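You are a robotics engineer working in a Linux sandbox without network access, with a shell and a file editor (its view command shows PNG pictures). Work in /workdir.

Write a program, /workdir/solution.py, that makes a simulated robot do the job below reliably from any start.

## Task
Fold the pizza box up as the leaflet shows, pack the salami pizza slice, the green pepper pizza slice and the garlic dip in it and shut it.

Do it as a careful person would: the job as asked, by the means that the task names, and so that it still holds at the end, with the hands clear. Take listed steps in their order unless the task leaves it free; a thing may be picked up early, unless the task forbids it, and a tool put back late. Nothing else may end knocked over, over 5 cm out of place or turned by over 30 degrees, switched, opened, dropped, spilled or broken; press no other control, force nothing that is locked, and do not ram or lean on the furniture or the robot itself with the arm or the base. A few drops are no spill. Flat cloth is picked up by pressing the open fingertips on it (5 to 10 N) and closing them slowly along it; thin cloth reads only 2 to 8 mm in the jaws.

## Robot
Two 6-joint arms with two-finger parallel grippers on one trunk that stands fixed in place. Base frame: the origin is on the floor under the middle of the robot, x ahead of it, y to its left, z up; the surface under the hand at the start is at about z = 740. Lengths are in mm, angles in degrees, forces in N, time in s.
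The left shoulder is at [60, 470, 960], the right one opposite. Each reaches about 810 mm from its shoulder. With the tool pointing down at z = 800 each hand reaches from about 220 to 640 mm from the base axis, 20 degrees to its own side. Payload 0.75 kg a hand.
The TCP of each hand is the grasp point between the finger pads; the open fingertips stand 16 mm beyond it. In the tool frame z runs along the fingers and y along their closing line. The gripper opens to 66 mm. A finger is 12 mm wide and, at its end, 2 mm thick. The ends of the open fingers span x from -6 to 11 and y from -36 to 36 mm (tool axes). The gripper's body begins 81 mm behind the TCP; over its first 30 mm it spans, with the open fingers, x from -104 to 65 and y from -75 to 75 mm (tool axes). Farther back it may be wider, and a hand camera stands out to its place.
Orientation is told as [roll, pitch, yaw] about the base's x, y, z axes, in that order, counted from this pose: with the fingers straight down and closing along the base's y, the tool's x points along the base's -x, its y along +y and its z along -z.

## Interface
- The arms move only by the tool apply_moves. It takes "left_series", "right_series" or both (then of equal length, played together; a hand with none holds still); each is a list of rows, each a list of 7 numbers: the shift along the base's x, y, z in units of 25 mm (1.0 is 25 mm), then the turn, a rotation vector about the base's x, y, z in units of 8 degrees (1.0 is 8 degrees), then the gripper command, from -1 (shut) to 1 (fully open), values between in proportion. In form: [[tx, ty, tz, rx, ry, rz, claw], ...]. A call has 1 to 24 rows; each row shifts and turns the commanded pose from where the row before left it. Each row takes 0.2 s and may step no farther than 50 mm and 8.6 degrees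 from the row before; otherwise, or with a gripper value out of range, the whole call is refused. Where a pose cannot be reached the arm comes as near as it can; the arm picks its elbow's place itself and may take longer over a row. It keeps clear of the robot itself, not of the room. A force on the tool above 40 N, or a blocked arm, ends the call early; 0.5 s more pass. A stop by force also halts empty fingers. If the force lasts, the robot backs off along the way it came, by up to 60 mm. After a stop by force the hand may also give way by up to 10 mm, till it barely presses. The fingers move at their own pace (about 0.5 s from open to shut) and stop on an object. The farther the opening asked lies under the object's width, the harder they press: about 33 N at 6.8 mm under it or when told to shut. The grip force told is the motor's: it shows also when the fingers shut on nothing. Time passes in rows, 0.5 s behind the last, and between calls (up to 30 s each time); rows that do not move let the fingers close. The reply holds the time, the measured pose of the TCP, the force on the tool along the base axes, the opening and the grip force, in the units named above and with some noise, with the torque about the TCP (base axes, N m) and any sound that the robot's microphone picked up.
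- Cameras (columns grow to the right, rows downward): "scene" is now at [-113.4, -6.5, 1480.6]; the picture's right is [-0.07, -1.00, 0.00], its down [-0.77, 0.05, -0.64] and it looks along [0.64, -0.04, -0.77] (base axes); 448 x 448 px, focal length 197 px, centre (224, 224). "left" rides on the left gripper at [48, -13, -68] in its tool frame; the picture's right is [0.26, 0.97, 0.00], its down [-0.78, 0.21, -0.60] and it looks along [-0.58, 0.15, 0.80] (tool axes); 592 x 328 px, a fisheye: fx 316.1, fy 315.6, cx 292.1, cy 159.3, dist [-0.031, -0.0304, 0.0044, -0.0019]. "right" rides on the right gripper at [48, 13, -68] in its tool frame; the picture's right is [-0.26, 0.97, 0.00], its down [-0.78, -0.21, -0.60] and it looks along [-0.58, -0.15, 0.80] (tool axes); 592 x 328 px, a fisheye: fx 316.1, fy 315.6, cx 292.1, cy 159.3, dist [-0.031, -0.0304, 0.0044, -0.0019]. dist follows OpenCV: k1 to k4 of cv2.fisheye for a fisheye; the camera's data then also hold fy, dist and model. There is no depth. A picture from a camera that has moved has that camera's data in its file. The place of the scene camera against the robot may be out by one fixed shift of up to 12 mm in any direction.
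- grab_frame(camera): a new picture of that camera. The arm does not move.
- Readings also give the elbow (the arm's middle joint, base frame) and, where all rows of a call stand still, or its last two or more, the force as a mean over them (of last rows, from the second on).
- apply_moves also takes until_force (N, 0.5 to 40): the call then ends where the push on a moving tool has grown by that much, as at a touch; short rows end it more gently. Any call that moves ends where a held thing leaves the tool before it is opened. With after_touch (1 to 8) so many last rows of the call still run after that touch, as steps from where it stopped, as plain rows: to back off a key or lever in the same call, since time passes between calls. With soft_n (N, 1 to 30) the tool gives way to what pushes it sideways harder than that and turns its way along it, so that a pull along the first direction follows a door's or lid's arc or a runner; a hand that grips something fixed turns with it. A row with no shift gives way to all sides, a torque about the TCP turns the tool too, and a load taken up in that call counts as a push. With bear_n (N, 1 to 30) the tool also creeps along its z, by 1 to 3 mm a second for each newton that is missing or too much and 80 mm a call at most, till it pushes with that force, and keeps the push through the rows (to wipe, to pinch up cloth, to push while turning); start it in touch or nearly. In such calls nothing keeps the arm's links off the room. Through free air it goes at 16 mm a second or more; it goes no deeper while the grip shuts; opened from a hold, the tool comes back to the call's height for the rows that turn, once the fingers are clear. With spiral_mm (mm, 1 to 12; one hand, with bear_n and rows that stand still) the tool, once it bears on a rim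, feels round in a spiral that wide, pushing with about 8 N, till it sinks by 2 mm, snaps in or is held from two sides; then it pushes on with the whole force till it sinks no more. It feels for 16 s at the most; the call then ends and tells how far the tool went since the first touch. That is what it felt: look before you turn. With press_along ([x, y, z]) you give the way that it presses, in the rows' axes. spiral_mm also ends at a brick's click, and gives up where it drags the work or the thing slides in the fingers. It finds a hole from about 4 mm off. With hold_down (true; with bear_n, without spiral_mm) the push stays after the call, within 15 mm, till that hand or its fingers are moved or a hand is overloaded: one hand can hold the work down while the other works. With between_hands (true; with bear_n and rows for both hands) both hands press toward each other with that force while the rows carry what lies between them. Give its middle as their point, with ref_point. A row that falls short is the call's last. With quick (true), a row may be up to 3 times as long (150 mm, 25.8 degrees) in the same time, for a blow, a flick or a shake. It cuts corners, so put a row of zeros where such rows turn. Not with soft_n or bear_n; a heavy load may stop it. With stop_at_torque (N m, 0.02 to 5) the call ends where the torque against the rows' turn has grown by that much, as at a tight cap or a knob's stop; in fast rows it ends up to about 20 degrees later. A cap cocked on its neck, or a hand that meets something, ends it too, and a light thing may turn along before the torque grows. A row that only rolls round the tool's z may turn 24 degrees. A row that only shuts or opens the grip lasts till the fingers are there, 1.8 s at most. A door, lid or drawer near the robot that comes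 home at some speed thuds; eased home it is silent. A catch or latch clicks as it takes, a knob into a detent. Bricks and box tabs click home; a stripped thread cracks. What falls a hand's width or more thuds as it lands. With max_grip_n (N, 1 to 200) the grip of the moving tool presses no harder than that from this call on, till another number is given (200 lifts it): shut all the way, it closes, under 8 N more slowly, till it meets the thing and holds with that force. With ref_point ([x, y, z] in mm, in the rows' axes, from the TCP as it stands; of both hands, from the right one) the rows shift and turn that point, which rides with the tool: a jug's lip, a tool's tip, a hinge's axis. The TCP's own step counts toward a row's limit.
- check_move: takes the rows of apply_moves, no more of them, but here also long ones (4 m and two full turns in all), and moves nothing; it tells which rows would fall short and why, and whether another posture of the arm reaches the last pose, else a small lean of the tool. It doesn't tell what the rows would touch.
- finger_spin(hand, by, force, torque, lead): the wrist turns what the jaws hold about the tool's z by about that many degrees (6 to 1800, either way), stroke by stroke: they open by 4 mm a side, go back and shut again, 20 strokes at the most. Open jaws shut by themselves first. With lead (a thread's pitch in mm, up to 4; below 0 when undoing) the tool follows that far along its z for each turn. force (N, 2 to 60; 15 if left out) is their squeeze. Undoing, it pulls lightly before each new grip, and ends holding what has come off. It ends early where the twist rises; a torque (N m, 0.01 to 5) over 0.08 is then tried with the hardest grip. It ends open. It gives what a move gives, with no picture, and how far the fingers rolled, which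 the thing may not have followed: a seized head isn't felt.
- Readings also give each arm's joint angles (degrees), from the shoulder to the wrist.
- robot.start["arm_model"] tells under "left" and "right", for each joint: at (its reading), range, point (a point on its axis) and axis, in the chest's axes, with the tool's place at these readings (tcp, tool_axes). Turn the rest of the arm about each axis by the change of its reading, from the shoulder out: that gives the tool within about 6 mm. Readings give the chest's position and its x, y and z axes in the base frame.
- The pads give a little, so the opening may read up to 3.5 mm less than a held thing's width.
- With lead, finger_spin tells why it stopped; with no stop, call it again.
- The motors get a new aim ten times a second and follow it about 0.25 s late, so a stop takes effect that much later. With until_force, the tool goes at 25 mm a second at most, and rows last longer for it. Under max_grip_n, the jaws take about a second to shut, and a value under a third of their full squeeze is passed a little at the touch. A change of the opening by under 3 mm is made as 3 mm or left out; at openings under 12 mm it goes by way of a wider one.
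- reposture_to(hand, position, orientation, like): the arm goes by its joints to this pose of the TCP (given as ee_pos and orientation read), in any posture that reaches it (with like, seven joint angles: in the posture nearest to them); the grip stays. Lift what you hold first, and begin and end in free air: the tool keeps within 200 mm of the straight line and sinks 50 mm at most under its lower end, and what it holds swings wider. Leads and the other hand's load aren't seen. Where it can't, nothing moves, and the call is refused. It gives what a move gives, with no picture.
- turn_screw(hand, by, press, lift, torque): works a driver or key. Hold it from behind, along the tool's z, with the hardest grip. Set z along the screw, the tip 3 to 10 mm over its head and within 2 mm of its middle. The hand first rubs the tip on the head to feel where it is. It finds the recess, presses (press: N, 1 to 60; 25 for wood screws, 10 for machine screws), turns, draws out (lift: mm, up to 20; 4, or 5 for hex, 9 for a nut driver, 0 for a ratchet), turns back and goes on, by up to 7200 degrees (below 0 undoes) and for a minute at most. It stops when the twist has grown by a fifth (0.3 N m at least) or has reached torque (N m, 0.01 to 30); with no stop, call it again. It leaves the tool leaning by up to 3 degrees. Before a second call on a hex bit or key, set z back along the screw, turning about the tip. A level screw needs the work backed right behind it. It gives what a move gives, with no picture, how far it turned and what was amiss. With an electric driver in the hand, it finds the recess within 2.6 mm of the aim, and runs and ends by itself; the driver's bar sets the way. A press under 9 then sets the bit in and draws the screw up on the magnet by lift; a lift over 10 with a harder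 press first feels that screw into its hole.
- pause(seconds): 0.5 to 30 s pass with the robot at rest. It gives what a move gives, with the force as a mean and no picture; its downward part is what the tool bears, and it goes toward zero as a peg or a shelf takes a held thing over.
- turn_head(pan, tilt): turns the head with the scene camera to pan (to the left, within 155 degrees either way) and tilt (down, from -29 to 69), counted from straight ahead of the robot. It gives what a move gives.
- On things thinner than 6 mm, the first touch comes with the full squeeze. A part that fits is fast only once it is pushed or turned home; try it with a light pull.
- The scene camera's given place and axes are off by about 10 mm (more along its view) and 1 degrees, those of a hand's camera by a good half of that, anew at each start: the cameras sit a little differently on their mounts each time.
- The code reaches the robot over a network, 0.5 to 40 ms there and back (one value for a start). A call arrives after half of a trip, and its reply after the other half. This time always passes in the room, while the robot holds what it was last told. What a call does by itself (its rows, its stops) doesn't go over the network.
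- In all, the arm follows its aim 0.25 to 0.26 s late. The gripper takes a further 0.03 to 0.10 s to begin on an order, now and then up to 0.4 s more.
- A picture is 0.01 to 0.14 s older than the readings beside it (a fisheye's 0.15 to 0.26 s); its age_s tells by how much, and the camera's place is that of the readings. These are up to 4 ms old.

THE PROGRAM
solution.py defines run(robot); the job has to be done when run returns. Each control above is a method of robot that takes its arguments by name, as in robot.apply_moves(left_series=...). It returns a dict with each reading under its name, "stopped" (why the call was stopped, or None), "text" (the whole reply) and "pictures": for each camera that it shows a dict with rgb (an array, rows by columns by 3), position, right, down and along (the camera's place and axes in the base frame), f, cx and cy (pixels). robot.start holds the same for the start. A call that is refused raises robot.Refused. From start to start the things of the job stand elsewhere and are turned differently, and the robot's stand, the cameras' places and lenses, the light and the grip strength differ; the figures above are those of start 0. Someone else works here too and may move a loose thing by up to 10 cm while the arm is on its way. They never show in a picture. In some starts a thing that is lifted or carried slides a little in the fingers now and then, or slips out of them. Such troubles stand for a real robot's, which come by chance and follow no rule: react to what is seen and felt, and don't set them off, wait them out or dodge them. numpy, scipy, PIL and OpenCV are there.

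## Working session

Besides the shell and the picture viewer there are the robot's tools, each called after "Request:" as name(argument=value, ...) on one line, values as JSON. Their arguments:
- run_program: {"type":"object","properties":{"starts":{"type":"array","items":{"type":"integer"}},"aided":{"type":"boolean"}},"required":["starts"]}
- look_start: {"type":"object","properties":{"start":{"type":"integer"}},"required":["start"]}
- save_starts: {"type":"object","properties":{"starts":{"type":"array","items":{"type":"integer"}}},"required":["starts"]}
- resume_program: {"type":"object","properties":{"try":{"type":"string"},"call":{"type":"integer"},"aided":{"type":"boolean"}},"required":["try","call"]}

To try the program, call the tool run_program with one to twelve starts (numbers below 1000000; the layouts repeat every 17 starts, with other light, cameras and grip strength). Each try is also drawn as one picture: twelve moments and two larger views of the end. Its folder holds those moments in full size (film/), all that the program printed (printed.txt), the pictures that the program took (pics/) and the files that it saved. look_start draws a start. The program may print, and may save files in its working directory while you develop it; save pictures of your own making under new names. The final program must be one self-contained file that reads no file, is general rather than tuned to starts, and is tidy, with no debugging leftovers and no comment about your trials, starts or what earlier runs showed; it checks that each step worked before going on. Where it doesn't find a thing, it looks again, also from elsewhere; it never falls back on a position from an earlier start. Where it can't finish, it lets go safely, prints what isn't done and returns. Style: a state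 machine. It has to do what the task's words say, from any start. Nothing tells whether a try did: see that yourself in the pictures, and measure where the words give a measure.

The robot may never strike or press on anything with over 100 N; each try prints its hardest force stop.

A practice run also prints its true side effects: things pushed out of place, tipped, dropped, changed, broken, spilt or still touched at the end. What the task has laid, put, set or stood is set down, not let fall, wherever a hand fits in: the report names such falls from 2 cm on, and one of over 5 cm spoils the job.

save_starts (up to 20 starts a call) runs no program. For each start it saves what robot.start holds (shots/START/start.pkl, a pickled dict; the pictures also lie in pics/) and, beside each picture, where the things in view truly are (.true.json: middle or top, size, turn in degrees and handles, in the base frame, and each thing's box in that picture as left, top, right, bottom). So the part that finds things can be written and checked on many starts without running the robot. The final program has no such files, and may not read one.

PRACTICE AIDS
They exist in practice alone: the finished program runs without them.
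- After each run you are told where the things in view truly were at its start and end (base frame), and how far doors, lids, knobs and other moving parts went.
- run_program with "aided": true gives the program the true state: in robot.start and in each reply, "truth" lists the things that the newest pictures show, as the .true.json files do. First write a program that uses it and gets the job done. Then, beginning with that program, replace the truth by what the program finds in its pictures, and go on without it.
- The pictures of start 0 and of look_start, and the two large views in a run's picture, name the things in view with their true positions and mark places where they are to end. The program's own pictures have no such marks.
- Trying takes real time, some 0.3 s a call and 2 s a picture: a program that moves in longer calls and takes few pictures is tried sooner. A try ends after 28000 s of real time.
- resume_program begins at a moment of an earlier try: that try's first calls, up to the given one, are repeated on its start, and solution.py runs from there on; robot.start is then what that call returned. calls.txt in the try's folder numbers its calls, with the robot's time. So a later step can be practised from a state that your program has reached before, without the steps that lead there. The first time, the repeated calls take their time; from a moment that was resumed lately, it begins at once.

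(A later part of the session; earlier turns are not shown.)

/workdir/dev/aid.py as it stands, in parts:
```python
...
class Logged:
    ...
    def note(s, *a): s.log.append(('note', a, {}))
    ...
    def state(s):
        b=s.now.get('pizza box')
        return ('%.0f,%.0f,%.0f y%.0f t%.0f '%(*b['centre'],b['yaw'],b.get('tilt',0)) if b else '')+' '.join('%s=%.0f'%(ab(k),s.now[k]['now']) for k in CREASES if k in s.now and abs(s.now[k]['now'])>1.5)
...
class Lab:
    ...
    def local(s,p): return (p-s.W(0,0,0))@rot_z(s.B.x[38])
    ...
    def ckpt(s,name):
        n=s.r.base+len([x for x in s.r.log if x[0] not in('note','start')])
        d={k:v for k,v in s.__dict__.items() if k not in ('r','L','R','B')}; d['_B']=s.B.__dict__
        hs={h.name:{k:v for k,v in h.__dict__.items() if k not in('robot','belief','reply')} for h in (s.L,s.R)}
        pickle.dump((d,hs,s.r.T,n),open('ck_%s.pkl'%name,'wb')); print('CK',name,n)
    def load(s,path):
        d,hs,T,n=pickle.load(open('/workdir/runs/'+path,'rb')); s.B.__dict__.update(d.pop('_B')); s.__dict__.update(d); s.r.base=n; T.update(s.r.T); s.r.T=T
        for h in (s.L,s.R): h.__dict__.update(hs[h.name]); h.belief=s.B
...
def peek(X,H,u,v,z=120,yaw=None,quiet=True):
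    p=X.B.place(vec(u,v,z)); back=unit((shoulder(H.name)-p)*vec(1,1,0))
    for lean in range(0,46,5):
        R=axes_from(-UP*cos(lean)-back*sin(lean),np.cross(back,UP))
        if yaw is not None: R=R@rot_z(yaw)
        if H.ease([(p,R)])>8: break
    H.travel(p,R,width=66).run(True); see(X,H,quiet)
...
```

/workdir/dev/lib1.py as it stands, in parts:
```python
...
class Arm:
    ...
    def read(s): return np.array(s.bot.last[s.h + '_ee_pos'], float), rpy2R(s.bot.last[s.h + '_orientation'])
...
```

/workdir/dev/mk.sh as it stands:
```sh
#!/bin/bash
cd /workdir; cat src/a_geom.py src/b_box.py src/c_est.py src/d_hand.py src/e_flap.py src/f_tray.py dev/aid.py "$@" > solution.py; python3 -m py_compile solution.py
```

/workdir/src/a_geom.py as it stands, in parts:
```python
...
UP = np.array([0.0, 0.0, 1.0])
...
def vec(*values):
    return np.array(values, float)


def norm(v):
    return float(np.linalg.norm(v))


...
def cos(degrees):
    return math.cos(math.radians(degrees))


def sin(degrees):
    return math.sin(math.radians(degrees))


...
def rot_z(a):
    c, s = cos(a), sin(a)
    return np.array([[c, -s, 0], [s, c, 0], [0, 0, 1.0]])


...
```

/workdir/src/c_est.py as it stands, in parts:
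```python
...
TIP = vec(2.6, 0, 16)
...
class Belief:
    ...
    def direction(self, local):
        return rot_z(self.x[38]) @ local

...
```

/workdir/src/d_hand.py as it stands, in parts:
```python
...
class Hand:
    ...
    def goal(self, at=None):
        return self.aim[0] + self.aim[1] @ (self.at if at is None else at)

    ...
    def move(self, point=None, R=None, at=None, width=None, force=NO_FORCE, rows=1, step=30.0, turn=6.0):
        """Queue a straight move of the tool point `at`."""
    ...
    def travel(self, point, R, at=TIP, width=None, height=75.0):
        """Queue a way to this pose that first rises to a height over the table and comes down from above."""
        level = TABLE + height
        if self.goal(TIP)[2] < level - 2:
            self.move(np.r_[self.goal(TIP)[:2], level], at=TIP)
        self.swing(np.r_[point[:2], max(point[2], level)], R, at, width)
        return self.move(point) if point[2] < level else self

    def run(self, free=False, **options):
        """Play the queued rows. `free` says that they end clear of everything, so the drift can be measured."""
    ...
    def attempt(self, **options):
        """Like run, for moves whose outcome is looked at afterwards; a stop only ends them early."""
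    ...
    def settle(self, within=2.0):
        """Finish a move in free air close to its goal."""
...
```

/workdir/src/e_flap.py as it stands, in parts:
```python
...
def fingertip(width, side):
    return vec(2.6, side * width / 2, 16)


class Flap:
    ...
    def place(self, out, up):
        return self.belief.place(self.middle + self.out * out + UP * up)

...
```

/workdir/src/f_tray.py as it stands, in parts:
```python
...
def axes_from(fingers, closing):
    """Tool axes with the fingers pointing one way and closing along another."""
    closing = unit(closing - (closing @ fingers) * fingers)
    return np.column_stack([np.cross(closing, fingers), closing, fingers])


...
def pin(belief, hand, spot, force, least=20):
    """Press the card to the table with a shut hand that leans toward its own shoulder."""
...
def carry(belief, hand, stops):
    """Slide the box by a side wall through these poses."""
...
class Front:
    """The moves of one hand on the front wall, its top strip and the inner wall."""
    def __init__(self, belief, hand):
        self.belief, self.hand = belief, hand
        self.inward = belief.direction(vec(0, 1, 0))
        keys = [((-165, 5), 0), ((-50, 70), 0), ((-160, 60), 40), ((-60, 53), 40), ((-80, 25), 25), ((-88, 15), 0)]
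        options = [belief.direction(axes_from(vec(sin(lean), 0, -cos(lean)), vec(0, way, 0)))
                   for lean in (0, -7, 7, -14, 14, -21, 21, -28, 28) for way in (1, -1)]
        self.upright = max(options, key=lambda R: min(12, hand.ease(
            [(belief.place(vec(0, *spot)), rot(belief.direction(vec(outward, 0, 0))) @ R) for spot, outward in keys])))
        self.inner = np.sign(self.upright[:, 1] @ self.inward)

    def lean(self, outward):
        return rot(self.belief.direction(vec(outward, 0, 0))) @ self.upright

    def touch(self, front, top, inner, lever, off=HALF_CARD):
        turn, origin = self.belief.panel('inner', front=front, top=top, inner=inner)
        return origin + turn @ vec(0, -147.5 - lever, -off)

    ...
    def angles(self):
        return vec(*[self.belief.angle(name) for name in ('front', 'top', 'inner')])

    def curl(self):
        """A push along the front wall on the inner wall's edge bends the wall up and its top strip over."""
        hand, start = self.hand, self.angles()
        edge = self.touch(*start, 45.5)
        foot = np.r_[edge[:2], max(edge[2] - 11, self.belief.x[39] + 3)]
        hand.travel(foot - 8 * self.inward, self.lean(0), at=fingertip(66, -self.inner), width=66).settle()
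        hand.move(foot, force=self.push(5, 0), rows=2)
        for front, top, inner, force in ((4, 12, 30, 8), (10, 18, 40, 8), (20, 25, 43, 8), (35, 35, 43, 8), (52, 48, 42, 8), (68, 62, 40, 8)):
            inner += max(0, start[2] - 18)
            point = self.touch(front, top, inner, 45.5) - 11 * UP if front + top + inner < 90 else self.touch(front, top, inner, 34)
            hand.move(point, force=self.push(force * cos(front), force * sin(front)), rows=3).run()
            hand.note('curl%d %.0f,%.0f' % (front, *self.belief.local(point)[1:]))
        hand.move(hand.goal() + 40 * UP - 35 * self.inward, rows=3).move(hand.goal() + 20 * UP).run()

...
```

Request:
resume_program(try="033_start15", call=226, aided=true)

```text
start 15: the program ran to its end; ended at 524 s after 45 calls; force stops 0; side effects: pz box lid is still touched; pz box flap is still touched; picture: runs/042_start15/film.png
truly, at the start (base frame, mm): pizza box middle [409.0, -217.0, 741.0], turned -8.0 degrees; salami pizza slice middle [542.0, 241.0, 761.0], turned -90.0 degrees; pizza box inside top [409.0, -216.0, 743.0], turned -8.0 degrees; green pepper pizza slice middle [455.0, 239.0, 761.0], turned 90.0 degrees; garlic dip middle [360.0, 240.0, 764.0], turned -90.0 degrees; pizza serving board middle [450.0, 240.0, 746.0], turned -90.0 degrees; pizza box left back ear middle [316.0, -86.0, 741.0], turned to 0.0 degrees (shut 90.0, open 0.0); pizza box lid flap middle [458.0, 113.0, 741.0], turned to 0.0 degrees (shut 90.0, open 0.0); pizza box left lid wing middle [343.0, 26.0, 741.0], turned to 0.0 degrees (shut 90.0, open 0.0); pizza box left side middle [299.0, -201.0, 741.0], turned to 0.0 degrees (shut 90.0, open 0.0); pizza box back wall middle [426.0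, -102.0, 741.0], turned to -0.0 degrees (shut 90.0, open 0.0); pizza box lid middle [442.0, 8.0, 741.0], turned to 0.0 degrees (shut 90.0, open 0.0); pizza box right lid wing middle [543.0, -4.0, 741.0], turned to 0.0 degrees (shut 90.0, open 0.0); pizza box left front ear middle [282.0, -317.0, 741.0], turned to -0.0 degrees (shut 90.0, open 0.0); pizza box right back ear middle [536.0, -119.0, 741.0], turned to 0.0 degrees (shut 90.0, open 0.0); pizza box front wall middle [392.0, -332.0, 741.0], turned to -0.0 degrees (shut 90.0, open 0.0)
truly, at the end (base frame, mm): pizza box middle [397.0, -294.0, 742.0], turned -10.0 degrees; pizza box inside top [397.0, -293.0, 743.0], turned -10.0 degrees; green pepper pizza slice middle [455.0, 239.0, 761.0], turned 90.0 degrees; garlic dip middle [360.0, 240.0, 764.0], turned -90.0 degrees; pizza box lid flap middle [457.0, 34.0, 742.0], turned to 0.8 degrees (shut 90.0, open 0.0); pizza box lid middle [438.0, -71.0, 741.0], turned to -0.0 degrees (shut 90.0, open 0.0); pizza box left lid wing middle [339.0, -49.0, 742.0], turned to 0.1 degrees (shut 90.0, open 0.0); pizza box left front ear middle [323.0, -370.0, 768.0], turned to 91.2 degrees (shut 90.0, open 0.0); pizza box right lid wing middle [538.0, -86.0, 742.0], turned to 0.1 degrees (shut 90.0, open 0.0); pizza box inner wall middle [368.0, -455.0, 760.0], turned to 44.5 degrees (shut 90.0, open 0.0); pizza box wall top middle [371.0, -436.0, 742.0], turned to 3.1 degrees (shut 90.0, open 0.0); pizza box front wall middle [376.0, -409.0, 742.0], turned to -0.3 degrees (shut 90.0, open 0.0); pizza box right front ear middle [440.0, -390.0, 769.0], turned to 93.7 degrees (shut 90.0, open 0.0); pizza box left side middle [310.0, -278.0, 766.0], turned to 85.7 degrees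 (shut 90.0, open 0.0); pizza box back wall middle [418.0, -180.0, 742.0], turned to 0.1 degrees (shut 90.0, open 0.0); pizza box right side middle [484.0, -310.0, 766.0], turned to 84.8 degrees (shut 90.0, open 0.0)
truly, parts that move: pizza box left back ear turns from 90 (shut) to 0 (open) degrees: 0 at the start, 0 to 80.5 on the way, 80.4 at the end; pizza box lid flap turns from 90 (shut) to 0 (open) degrees: 0 at the start, 0 to 0.8 on the way, 0.8 at the end; pizza box left lid wing turns from 90 (shut) to 0 (open) degrees: 0 at the start, 0 to 0.1 on the way, 0.1 at the end; pizza box left side turns from 90 (shut) to 0 (open) degrees: 0 at the start, 0 to 86.5 on the way, 85.7 at the end; pizza box back wall turns from 90 (shut) to 0 (open) degrees: -0 at the start, -0.2 to 1 on the way, 0.1 at the end; pizza box lid turns from 90 (shut) to 0 (open) degrees: 0 at the start, -0.1 to 0.2 on the way, -0 at the end; pizza box right lid wing turns from 90 (shut) to 0 (open) degrees: 0 at the start, 0 to 0.1 on the way, 0.1 at the end; pizza box left front ear turns from 90 (shut) to 0 (open) degrees: -0 at the start, -0 to 153.7 on the way, 91.2 at the end
CK m 247
pinch i-12,2 o54,-1 F20,12 w66/0 a0/0 | t4 i-11,2 o54,6 F20,13 w65/6 a5/4 | t13 i-11,2 o51,17 F22,12 w64/7 a11/11 | top i-13,3 o30,41 F13,10 w57/0 a3/20 | 397,-294,742 y-10 t0 to=2 in=15 si+=85 fe+=94 si-=86 fe-=91
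CK n 260
curl4 -180,28 p-0,-176,29 F-2,-6,-1 w66/0 397,-294,742 y-10 t0 to=12 in=43 si+=85 fe+=94 si-=86 fe-=91
curl10 -164,44 p-0,-157,45 F-1,-4,-2 w66/0 397,-294,741 y-10 t0 fr=7 to=16 in=56 si+=85 fe+=94 si-=86 fe-=91
curl20 -146,58 p-0,-139,57 F0,-5,-3 w66/0 397,-294,743 y-10 t1 fr=15 to=17 in=68 si+=85 fe+=94 si-=86 fe-=91
curl35 -122,68 p-0,-116,69 F-1,-2,-2 w66/0 397,-294,745 y-10 t2 fr=5 to=9 in=88 si+=85 fe+=94 si-=86 fe-=91 be-=80
curl52 -95,69 p-4,-89,67 F-3,-3,1 w66/0 397,-294,742 y-10 t0 to=3 in=44 si+=85 fe+=94 si-=86 fe-=91 be-=80
curl68 -72,60 p-3,-69,56 F-4,-3,1 w66/0 397,-294,742 y-10 t0 to=3 in=44 si+=85 fe+=94 si-=86 fe-=91 be-=80
397,-294,742 y-10 t0 to=3 in=44 si+=85 fe+=94 si-=86 fe-=91
CK o 271
```

```bash
cd /workdir; python3 - <<'E'
s=open('src/f_tray.py').read()
s=s.replace("keys = [((-165, 5), 0), ((-50, 70), 0), ((-160, 60), 40), ((-60, 53), 40), ((-80, 25), 25), ((-88, 15), 0)]",
"keys = [((-200, 2), 18), ((-165, 25), 35), ((-110, 70), 35), ((-60, 53), 35), ((-80, 25), 25), ((-88, 15), 0)]")
i=s.index("    def curl(self")
s=s[:i]+'''    def hold_down(self, helper):
        """The other hand reaches between the ears and presses the front wall to the table."""
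        point = self.belief.place(vec(0, -110, 3))
        fingers = -self.inward * sin(35) - UP * cos(35)
        R = axes_from(fingers, np.cross(UP, self.inward))
        R = R if R[2, 0] > 0 else R @ rot_z(180)
        helper.travel(point + 8 * UP - 4 * self.inward, R, width=0, height=90).settle(3)
        helper.move(point - UP, force=-3 * UP, rows=2).move(point, force=self.push(-4, 24), rows=2).run()

    def lift_edge(self, force):
        """The shut fingers bear on the flat plate's edge and lift it, until the crease of the top strip gives."""
        hand = self.hand
        edge = self.touch(0, 0, 0, 45.5, 0)
        hand.travel(edge - 9 * self.inward + 7 * UP, self.lean(18), at=fingertip(4, self.inner), width=0).settle()
        hand.move(edge - 8 * self.inward - UP, force=self.push(0, 2), rows=2)
        hand.move(edge - UP, force=self.push(force, 3), rows=4).move(force=self.push(force, 2)).run()
        hand.note('edge')
        for angle in (2, 5, 10, 16, 23, 30, 38, 46, 55, 64):
            across = min(5, angle / 3 + 1)
            hand.move(self.touch(0, angle, 0, 45.5, 0), rows=2,
                      force=self.push(force * cos(angle) + across * sin(angle), force * sin(angle) - across * cos(angle)))
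            if angle in (16, 30, 46, 64):
                hand.run()
                hand.note('lift%d' % angle)
        hand.move(hand.goal() + 20 * UP - 20 * self.inward, rows=2).move(hand.goal() + 20 * UP).run()

    def bend_top(self):
        """The shut fingers go under the raised plate and stand it up."""
        hand, start = self.hand, self.angles()
        slope = start.sum()
        lever = 45.5 - min(22, (self.belief.local(self.touch(*start, 45.5))[2] - 3) / 1.1)
        under = self.touch(*start, lever, 4)
        under[2] = self.belief.x[39] + 3
        hand.travel(self.touch(*start, 58) * vec(1, 1, 0) + (under[2] + 5) * UP, self.lean(25), at=fingertip(4, self.inner), width=0).settle()
        hand.move(under, rows=2).run()
        hand.note('under')
        for angle in np.linspace(slope + 10, 90, 6):
            hand.move(self.touch(0, angle - start[2], start[2], max(24, lever - (angle - slope) / 5)), self.lean(25 + 10 * min(1, angle / 60)),
                      force=self.push(6 * sin(angle), -5 * cos(angle)), rows=2).run()
            hand.note('bend%d' % angle)
        hand.move(hand.goal() - 45 * self.inward, rows=3).run()

    def roll(self):
        """The inner finger raises the wall and rolls the inner wall over the ears and down; the outer one backs the wall."""
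        hand, start = self.hand, self.angles()
        hand.travel(self.touch(*start, 30, 3) - 28 * self.inward, self.lean(35), at=fingertip(4, self.inner), width=0).settle()
        hand.move(self.touch(*start, 30, 3))
        for front, top, inner, width in ((8, 42, 5, 0), (18, 48, 8, 20), (32, 52, 9, 40), (50, 58, 10, 44), (68, 66, 11, 44), (84, 78, 12, 44)):
            push = 5 + front / 25
            slant = front + top + inner - 90 - max(0, 40 - front) / 2
            hand.move(self.touch(front, top, inner + start[2], 30), at=fingertip(width + 4, self.inner), width=width,
                      force=self.push(push * cos(slant), push * sin(slant)), rows=2)
            if front in (18, 50, 68, 84):
                hand.attempt(max_grip_n=200)
                hand.note('up %.0f,%.0f' % tuple(self.belief.local(hand.goal())[1:]))
        for fold, height, inward, down in ((14, 27, 2, 11), (30, 23, 2, 12), (45, 21, 2, 11), (60, 19, 2, 10), (75, 18, 3, 9), (90, 17, 3, 9)):
            foot = self.belief.place(vec(0, -93, height))
            span = self.touch(90, 90, fold, 32) - foot
            tilt = max(0, math.degrees(math.atan2(span[2], span @ self.inward)))
            hand.move(foot, self.lean(tilt), at=fingertip(norm(span), -self.inner), width=max(0, norm(span) - 4),
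                      force=self.push(inward, down), rows=2).attempt()
            hand.note('in%d t%.0f' % (fold, tilt))
        hand.move(width=0, rows=3, force=self.push(2, 10)).move(force=hand.force, rows=2).attempt()
        hand.note('squeezed')
        hand.move(at=TIP, width=30, rows=2).move(hand.goal() + 60 * UP).attempt()
'''
open('src/f_tray.py','w').write(s)
E
cat > dev/e35.py <<'E'
def main(X):
    X.load('039_start15/ck_j.pkl'); A=X.R; B=X.B; L=X.L
    A.move(A.goal()+70*UP).run(True)
    L.move(L.goal()+60*UP+vec(0,60,0)).run(True)
    carry(B,A,[vec(410,-130,-180)])
    peek(X,A,0,-60); peek(X,L,0,-260,130)
    F=Front(B,L); print(F.upright.round(2)[:,[0,2]].T*100)
    F.hold_down(A); A.note('hold'); peek(X,L,0,-240,100); X.ckpt('k')
    Front(B,L).lift_edge(13); peek(X,L,0,-240,100); print(X.r.state()); X.ckpt('l')
    if B.angle('top')+B.angle('inner')<8: return
    Front(B,L).bend_top(); peek(X,L,0,-240,100); print(X.r.state()); X.ckpt('m')
    if B.angle('top')<25: return
    A.move(A.goal()+20*UP).move(A.goal()+60*UP+60*B.direction(vec(0,1,0))).run(True); pin(B,A,(0,45),24,10); peek(X,L,0,-220,110);  X.ckpt('n')
    Front(B,L).roll(); peek(X,L,0,-170,130); print(X.r.state()); X.ckpt('o')
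E
dev/mk.sh dev/e35.py
```

```text
(no output)
```

Request:
resume_program(try="039_start15", call=280, aided=true)

```text
start 15: the program ran to its end; ended at 590 s after 31 calls; force stops 1, the hardest at 42 N; side effects: pz box front is still touched; picture: runs/043_start15/film.png
truly, at the start (base frame, mm): pizza box middle [409.0, -217.0, 741.0], turned -8.0 degrees; salami pizza slice middle [542.0, 241.0, 761.0], turned -90.0 degrees; pizza box inside top [409.0, -216.0, 743.0], turned -8.0 degrees; green pepper pizza slice middle [455.0, 239.0, 761.0], turned 90.0 degrees; garlic dip middle [360.0, 240.0, 764.0], turned -90.0 degrees; pizza serving board middle [450.0, 240.0, 746.0], turned -90.0 degrees; pizza box left back ear middle [316.0, -86.0, 741.0], turned to 0.0 degrees (shut 90.0, open 0.0); pizza box lid flap middle [458.0, 113.0, 741.0], turned to 0.0 degrees (shut 90.0, open 0.0); pizza box left lid wing middle [343.0, 26.0, 741.0], turned to 0.0 degrees (shut 90.0, open 0.0); pizza box left side middle [299.0, -201.0, 741.0], turned to 0.0 degrees (shut 90.0, open 0.0); pizza box back wall middle [426.0, -102.0, 741.0], turned to -0.0 degrees (shut 90.0, open 0.0); pizza box lid middle [442.0, 8.0, 741.0], turned to 0.0 degrees (shut 90.0, open 0.0); pizza box right lid wing middle [543.0, -4.0, 741.0], turned to 0.0 degrees (shut 90.0, open 0.0); pizza box left front ear middle [282.0, -317.0, 741.0], turned to -0.0 degrees (shut 90.0, open 0.0); pizza box right back ear middle [536.0, -119.0, 741.0], turned to 0.0 degrees (shut 90.0, open 0.0); pizza box front wall middle [392.0, -332.0, 741.0], turned to -0.0 degrees (shut 90.0, open 0.0)
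truly, at the end (base frame, mm): pizza box middle [410.0, -137.0, 742.0], turned -179.0 degrees; salami pizza slice middle [542.0, 241.0, 761.0], turned -90.0 degrees; pizza box inside top [410.0, -139.0, 743.0], turned -179.0 degrees; green pepper pizza slice middle [455.0, 239.0, 761.0], turned 90.0 degrees; garlic dip middle [360.0, 240.0, 764.0], turned -90.0 degrees; pizza box front wall middle [409.0, -21.0, 741.0], turned to 0.0 degrees (shut 90.0, open 0.0); pizza box inner wall middle [409.0, 30.0, 755.0], turned to 31.4 degrees (shut 90.0, open 0.0); pizza box wall top middle [409.0, 7.0, 742.0], turned to 1.2 degrees (shut 90.0, open 0.0); pizza box left front ear middle [468.0, -50.0, 768.0], turned to 93.1 degrees (shut 90.0, open 0.0); pizza box right front ear middle [349.0, -51.0, 769.0], turned to 93.3 degrees (shut 90.0, open 0.0); pizza box left side middle [498.0, -137.0, 766.0], turned to 86.6 degrees (shut 90.0, open 0.0); pizza box right side middle [321.0, -138.0, 766.0], turned to 83.5 degrees (shut 90.0, open 0.0); pizza serving board middle [450.0, 240.0, 746.0], turned -90.0 degrees; pizza box left back ear middle [472.0, -230.0, 768.0], turned to 80.2 degrees (shut 90.0, open 0.0); pizza box back wall middle [411.0, -254.0, 742.0], turned to -0.0 degrees (shut 90.0, open 0.0); pizza box lid middle [412.0, -365.0, 741.0], turned to 0.0 degrees (shut 90.0, open 0.0)
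truly, parts that move: pizza box left back ear turns from 90 (shut) to 0 (open) degrees: 0 at the start, 0 to 80.4 on the way, 80.2 at the end; pizza box lid flap turns from 90 (shut) to 0 (open) degrees: 0 at the start, 0 to 0 on the way, 0 at the end; pizza box left lid wing turns from 90 (shut) to 0 (open) degrees: 0 at the start, 0 to 0 on the way, 0 at the end; pizza box left side turns from 90 (shut) to 0 (open) degrees: 0 at the start, 0 to 86.6 on the way, 86.6 at the end; pizza box back wall turns from 90 (shut) to 0 (open) degrees: -0 at the start, -0.1 to -0 on the way, -0 at the end; pizza box lid turns from 90 (shut) to 0 (open) degrees: 0 at the start, 0 to 0 on the way, 0 at the end; pizza box right lid wing turns from 90 (shut) to 0 (open) degrees: 0 at the start, 0 to 0 on the way, 0 at the end; pizza box left front ear turns from 90 (shut) to 0 (open) degrees: -0 at the start, -0 to 93.3 on the way, 93.1 at the end
[[-97.  -1. -24.]
 [ 24.   0. -97.]]
hold p-1,-113,6 F-5,-2,20 w0/15 409,-130,742 y-180 t0 si+=84 fe+=93 be+=80 si-=87 fe-=93 be-=80
CK k 298
edge p-3,-196,4 F2,-20,-0 w0/27 408,-130,742 y-180 t0 si+=84 fe+=93 be+=80 si-=87 fe-=93 be-=80
lift16 p-2,-194,13 F1,-17,-4 w0/26 409,-131,742 y-180 t0 to=6 in=6 si+=84 fe+=93 be+=80 si-=87 fe-=93 be-=80
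lift30 p-2,-190,26 F0,-18,0 w0/27 409,-131,742 y-180 t0 to=13 in=13 si+=84 fe+=93 be+=80 si-=87 fe-=93 be-=80
lift46 p-2,-186,34 F5,-22,9 w0/26 409,-131,742 y-180 t0 to=15 in=23 si+=84 fe+=93 be+=80 si-=87 fe-=93 be-=80
lift64 p-2,-159,51 F-1,-9,7 w0/26 409,-131,742 y-180 t0 to=9 in=68 si+=84 fe+=93 be+=80 si-=87 fe-=93 be-=80
409,-131,742 y-180 t0 in=31 si+=84 fe+=93 be+=80 si-=87 fe-=93 be-=80
CK l 309
TROUBLE stopped in row 2 (left hand): the force on the tool passed its limit at 42 N (the readings are from after the stop); the commanded pose is now the measured one 410,-137,742 y-179 t0 in=31 si+=84 fe+=93 be+=80 si-=87 fe-=93 be-=80
```

```bash
cd /workdir; wc -l src/*.py dev/aid.py; cat src/a_geom.py src/b_box.py
```

```text
  159 src/a_geom.py
   80 src/b_box.py
  244 src/c_est.py
  165 src/d_hand.py
  201 src/e_flap.py
  182 src/f_tray.py
  110 dev/aid.py
 1141 total
import math

import cv2
import numpy as np
from scipy.ndimage import map_coordinates
from scipy.optimize import least_squares

# ---------------------------------------------------------------- geometry

TABLE = 740.0
UP = np.array([0.0, 0.0, 1.0])
DOWNWARD = np.diag([-1.0, 1.0, -1.0])


def vec(*values):
    return np.array(values, float)


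def norm(v):
    return float(np.linalg.norm(v))


def unit(v):
    return v / (np.linalg.norm(v, axis=-1, keepdims=True) + 1e-12)


def cos(degrees):
    return math.cos(math.radians(degrees))


def sin(degrees):
    return math.sin(math.radians(degrees))


def wrap(degrees):
    return (degrees + 180.0) % 360.0 - 180.0


def rot(v):
    """Rotation matrix of a rotation vector in degrees."""
    return cv2.Rodrigues(np.radians(np.asarray(v, float)))[0]


def rotvec(R):
    return np.degrees(cv2.Rodrigues(np.ascontiguousarray(R))[0].ravel())


def rot_z(a):
    c, s = cos(a), sin(a)
    return np.array([[c, -s, 0], [s, c, 0], [0, 0, 1.0]])


def rot_y(a):
    c, s = cos(a), sin(a)
    return np.array([[c, 0, s], [0, 1.0, 0], [-s, 0, c]])


def from_rpy(o):
    return rot_z(o[2]) @ rot_y(o[1]) @ rot([o[0], 0, 0]) @ DOWNWARD


class View:
    """A picture with the place and the lens of its camera."""

    def __init__(self, pic):
        self.rgb = pic['rgb']
        self.height, self.width = self.rgb.shape[:2]
        self.focal = vec(pic['f'], pic.get('fy', pic['f']))
        self.centre = vec(pic['cx'], pic['cy'])
        self.dist = pic['dist'] if pic.get('model') == 'fisheye' else None
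        self.place = np.array(pic['position'], float)
        self.axes = np.array([pic['right'], pic['down'], pic['along']], float)
        self.colour = cv2.GaussianBlur(self.rgb.astype(np.float32), (0, 0), 0.8)
        red, green = self.colour[..., 0], self.colour[..., 1]
        self.warmth = (red - green) / (red + green + 10)
        self.light = self.colour.max(2)

    def bend(self, t):
        k, t2 = self.dist, t * t
        return t * (1 + t2 * (k[0] + t2 * (k[1] + t2 * (k[2] + t2 * k[3]))))

    def project(self, points):
        c = (np.asarray(points, float) - self.place) @ self.axes.T
        if self.dist is None:
            scale = 1 / np.maximum(c[..., 2], 1e-3)
        else:
            r = np.hypot(c[..., 0], c[..., 1]) + 1e-9
            scale = self.bend(np.minimum(np.arctan2(r, c[..., 2]), 1.35)) / r
        return self.centre + self.focal * c[..., :2] * scale[..., None]

    def rays(self, pixels):
        xy = (np.asarray(pixels, float) - self.centre) / self.focal
        r = np.linalg.norm(xy, axis=-1, keepdims=True) + 1e-9
        if self.dist is None:
            t = np.arctan(r)
        else:
            t = r.copy()
            for _ in range(12):
                t = np.minimum(t + r - self.bend(t), 1.35)
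        return np.concatenate([np.sin(t) * xy / r, np.cos(t)], -1) @ self.axes

    def on_level(self, pixels, z):
        d = self.rays(pixels)
        return self.place + d * ((z - self.place[2]) / np.minimum(d[..., 2:], -1e-3))

    def shows(self, pixels, margin=3):
        x, y = pixels[..., 0], pixels[..., 1]
        return (x > margin) & (x < self.width - margin) & (y > margin) & (y < self.height - margin)


def sample(image, pixels):
    return map_coordinates(image, [pixels[..., 1] - 0.5, pixels[..., 0] - 0.5], order=1, mode='constant')


# ---------------------------------------------------------------- arm kinematics

SIDE = {'left': 1.0, 'right': -1.0}
JOINT_LOW = vec(-170, -100, 6, -170, -100, -170)
JOINT_HIGH = vec(170, 68, 172, 170, 122, 170)


def shoulder(hand):
    return vec(60, 470 * SIDE[hand], 960)


def links(hand, q):
    """Elbow, wrist, TCP and tool axes at six joint angles."""
    m = -SIDE[hand]
    R = rot_z(m * q[0]) @ rot_y(q[1])
    elbow = shoulder(hand) + R @ vec(60, 0, 300)
    R = R @ rot_y(q[2])
    wrist = elbow + 300 * R[:, 2]
    R = R @ rot_z(m * q[3]) @ rot_y(q[4]) @ rot_z(m * q[5])
    return elbow, wrist, wrist + 199.8 * R[:, 2], R


def forward(hand, q):
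    return links(hand, q)[2:]


def inverse(hand, p, R, like=(0, 0, 90, 0, 90, 0)):
    """Joint angles for a pose of the TCP, or None beyond the arm's length."""
    m, upper, lower = -SIDE[hand], math.hypot(60, 300), 300.0
    w = p - 199.8 * R[:, 2] - shoulder(hand)
    d = norm(w)
    if not 60 < d < upper + lower:
        return None
    bend = math.acos((d * d - upper ** 2 - lower ** 2) / (2 * upper * lower))
    lean = math.atan2(math.hypot(w[0], w[1]), w[2]) - math.atan2(lower * math.sin(bend), upper + lower * math.cos(bend))
    kink = math.atan2(60, 300)
    waist, a1, a2 = np.degrees([math.atan2(w[1], w[0]), lean - kink, bend + kink])
    M = (rot_z(waist) @ rot_y(a1 + a2)).T @ R
    a3, a4, a5 = np.degrees([math.atan2(M[1, 2], M[0, 2]), math.acos(min(1, max(-1, M[2, 2]))),
                             math.atan2(M[2, 1], -M[2, 0])])
    options = [wrap(vec(m * waist, a1, a2, m * (a3 + flip), sign * a4, m * (a5 + flip)))
               for flip, sign in ((0, 1), (180, -1))]
    return min(options, key=lambda q: abs(q[3] - like[3]) + 0.5 * abs(q[4] - like[4]))


# ---------------------------------------------------------------- the box

def rectangle(half_width, v0, v1):
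    return [(-half_width, v0), (half_width, v0), (half_width, v1), (-half_width, v1)]


def blank_layout():
    """Panels of the flat blank: parent, a point of the crease, the way out from it, and the outline.

    The box frame has its origin in the middle of the base, v toward the lid and u to the far side.
    """
    panels = {'base': (None, (0, 0), (0, 0), rectangle(86.5, -91.5, 91.5)),
              'front': ('base', (0, -91.5), (0, -1), rectangle(88, -140.5, -91.5)),
              'top': ('front', (0, -140.5), (0, -1), rectangle(84, -147.5, -140.5)),
              'inner': ('top', (0, -147.5), (0, -1), rectangle(84, -195.5, -147.5)),
              'back': ('base', (0, 91.5), (0, 1), rectangle(88, 91.5, 140.5)),
              'lid': ('back', (0, 140.5), (0, 1), rectangle(82, 140.5, 313.6)),
              'flap': ('lid', (0, 313.6), (0, 1), [(-77, 313.6), (77, 313.6), (65, 353.6), (-65, 353.6)])}
    for s, tag in ((1, '+'), (-1, '-')):
        def mirrored(points):
            return [(s * u, v) for u, v in points][::s]
        panels['side' + tag] = ('base', (s * 86.5, 0), (s, 0),
                                mirrored([(86.5, -88.3), (135.5, -88.3), (135.5, 88.3), (86.5, 88.3)]))
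        panels['front ear' + tag] = ('side' + tag, (0, -88.3), (0, -1),
                                     mirrored([(90, -147.5), (124, -147.5), (134, -128), (134, -88.3), (90, -88.3)]))
        panels['back ear' + tag] = ('side' + tag, (0, 88.3), (0, 1),
                                    mirrored([(90, 88.3), (134, 88.3), (134, 125), (124, 143.5), (90, 143.5)]))
        panels['wing' + tag] = ('lid', (s * 82, 0), (s, 0),
                                mirrored([(82, 146), (100, 155), (113, 171), (122, 190), (122, 290), (82, 306)]))
    return panels


PANELS = blank_layout()
CREASES = [name for name in PANELS if name != 'base']
HALF_CARD = 1.5


def outline_samples(spacing=6.0):
    points, normals, owners = [], [], []
    for index, (_, _, _, outline) in enumerate(PANELS.values()):
        corners = np.array(outline, float)
        for a, b in zip(corners, np.roll(corners, -1, 0)):
            along, count = unit(b - a), int(norm(b - a) / spacing)
            for k in range(count):
                points.append(np.r_[a + (b - a) * (k + 1) / (count + 1), 0])
                normals.append([along[1], -along[0], 0])
                owners.append(index)
    return np.array(points), np.array(normals), np.array(owners)


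EDGE_POINTS, EDGE_NORMALS, EDGE_OWNERS = outline_samples()


def panel_frames(pose, angles):
    """Rotation and origin that carry each panel from the flat blank to where it is."""
    frames = {'base': (rot_z(pose[2]), vec(pose[0], pose[1], pose[3] + HALF_CARD))}
    for name, angle in zip(CREASES, angles):
        parent, point, out, _ = PANELS[name]
        R, origin = frames[parent]
        fold, point = rot(vec(out[1], -out[0], 0) * angle), vec(*point, 0)
        frames[name] = (R @ fold, origin + R @ (point - fold @ point))
    return np.array([frames[n][0] for n in PANELS]), np.array([frames[n][1] for n in PANELS])


def card_depths(frames, place, rays, grow=0.0):
    """How far along each ray each panel is met; infinite where the ray misses it."""
    depths = np.full((len(PANELS), len(rays)), np.inf)
    for k, (R, origin, panel) in enumerate(zip(*frames, PANELS.values())):
        start, d = (place - origin) @ R, rays @ R
        corners = np.array(panel[3], float)
        along = unit(np.roll(corners, -1, 0) - corners)
        normals = np.c_[along[:, 1], -along[:, 0]]
        for level in (-HALF_CARD, 0, HALF_CARD):
            t = (level - start[2]) / np.where(abs(d[:, 2]) < 1e-6, 1e-6, d[:, 2])
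            at = start[:2] + d[:, :2] * t[:, None]
            hit = ((at @ normals.T - (corners * normals).sum(1)).max(1) < grow) & (t > 0)
            depths[k, hit] = np.minimum(depths[k, hit], t[hit])
    return depths
```

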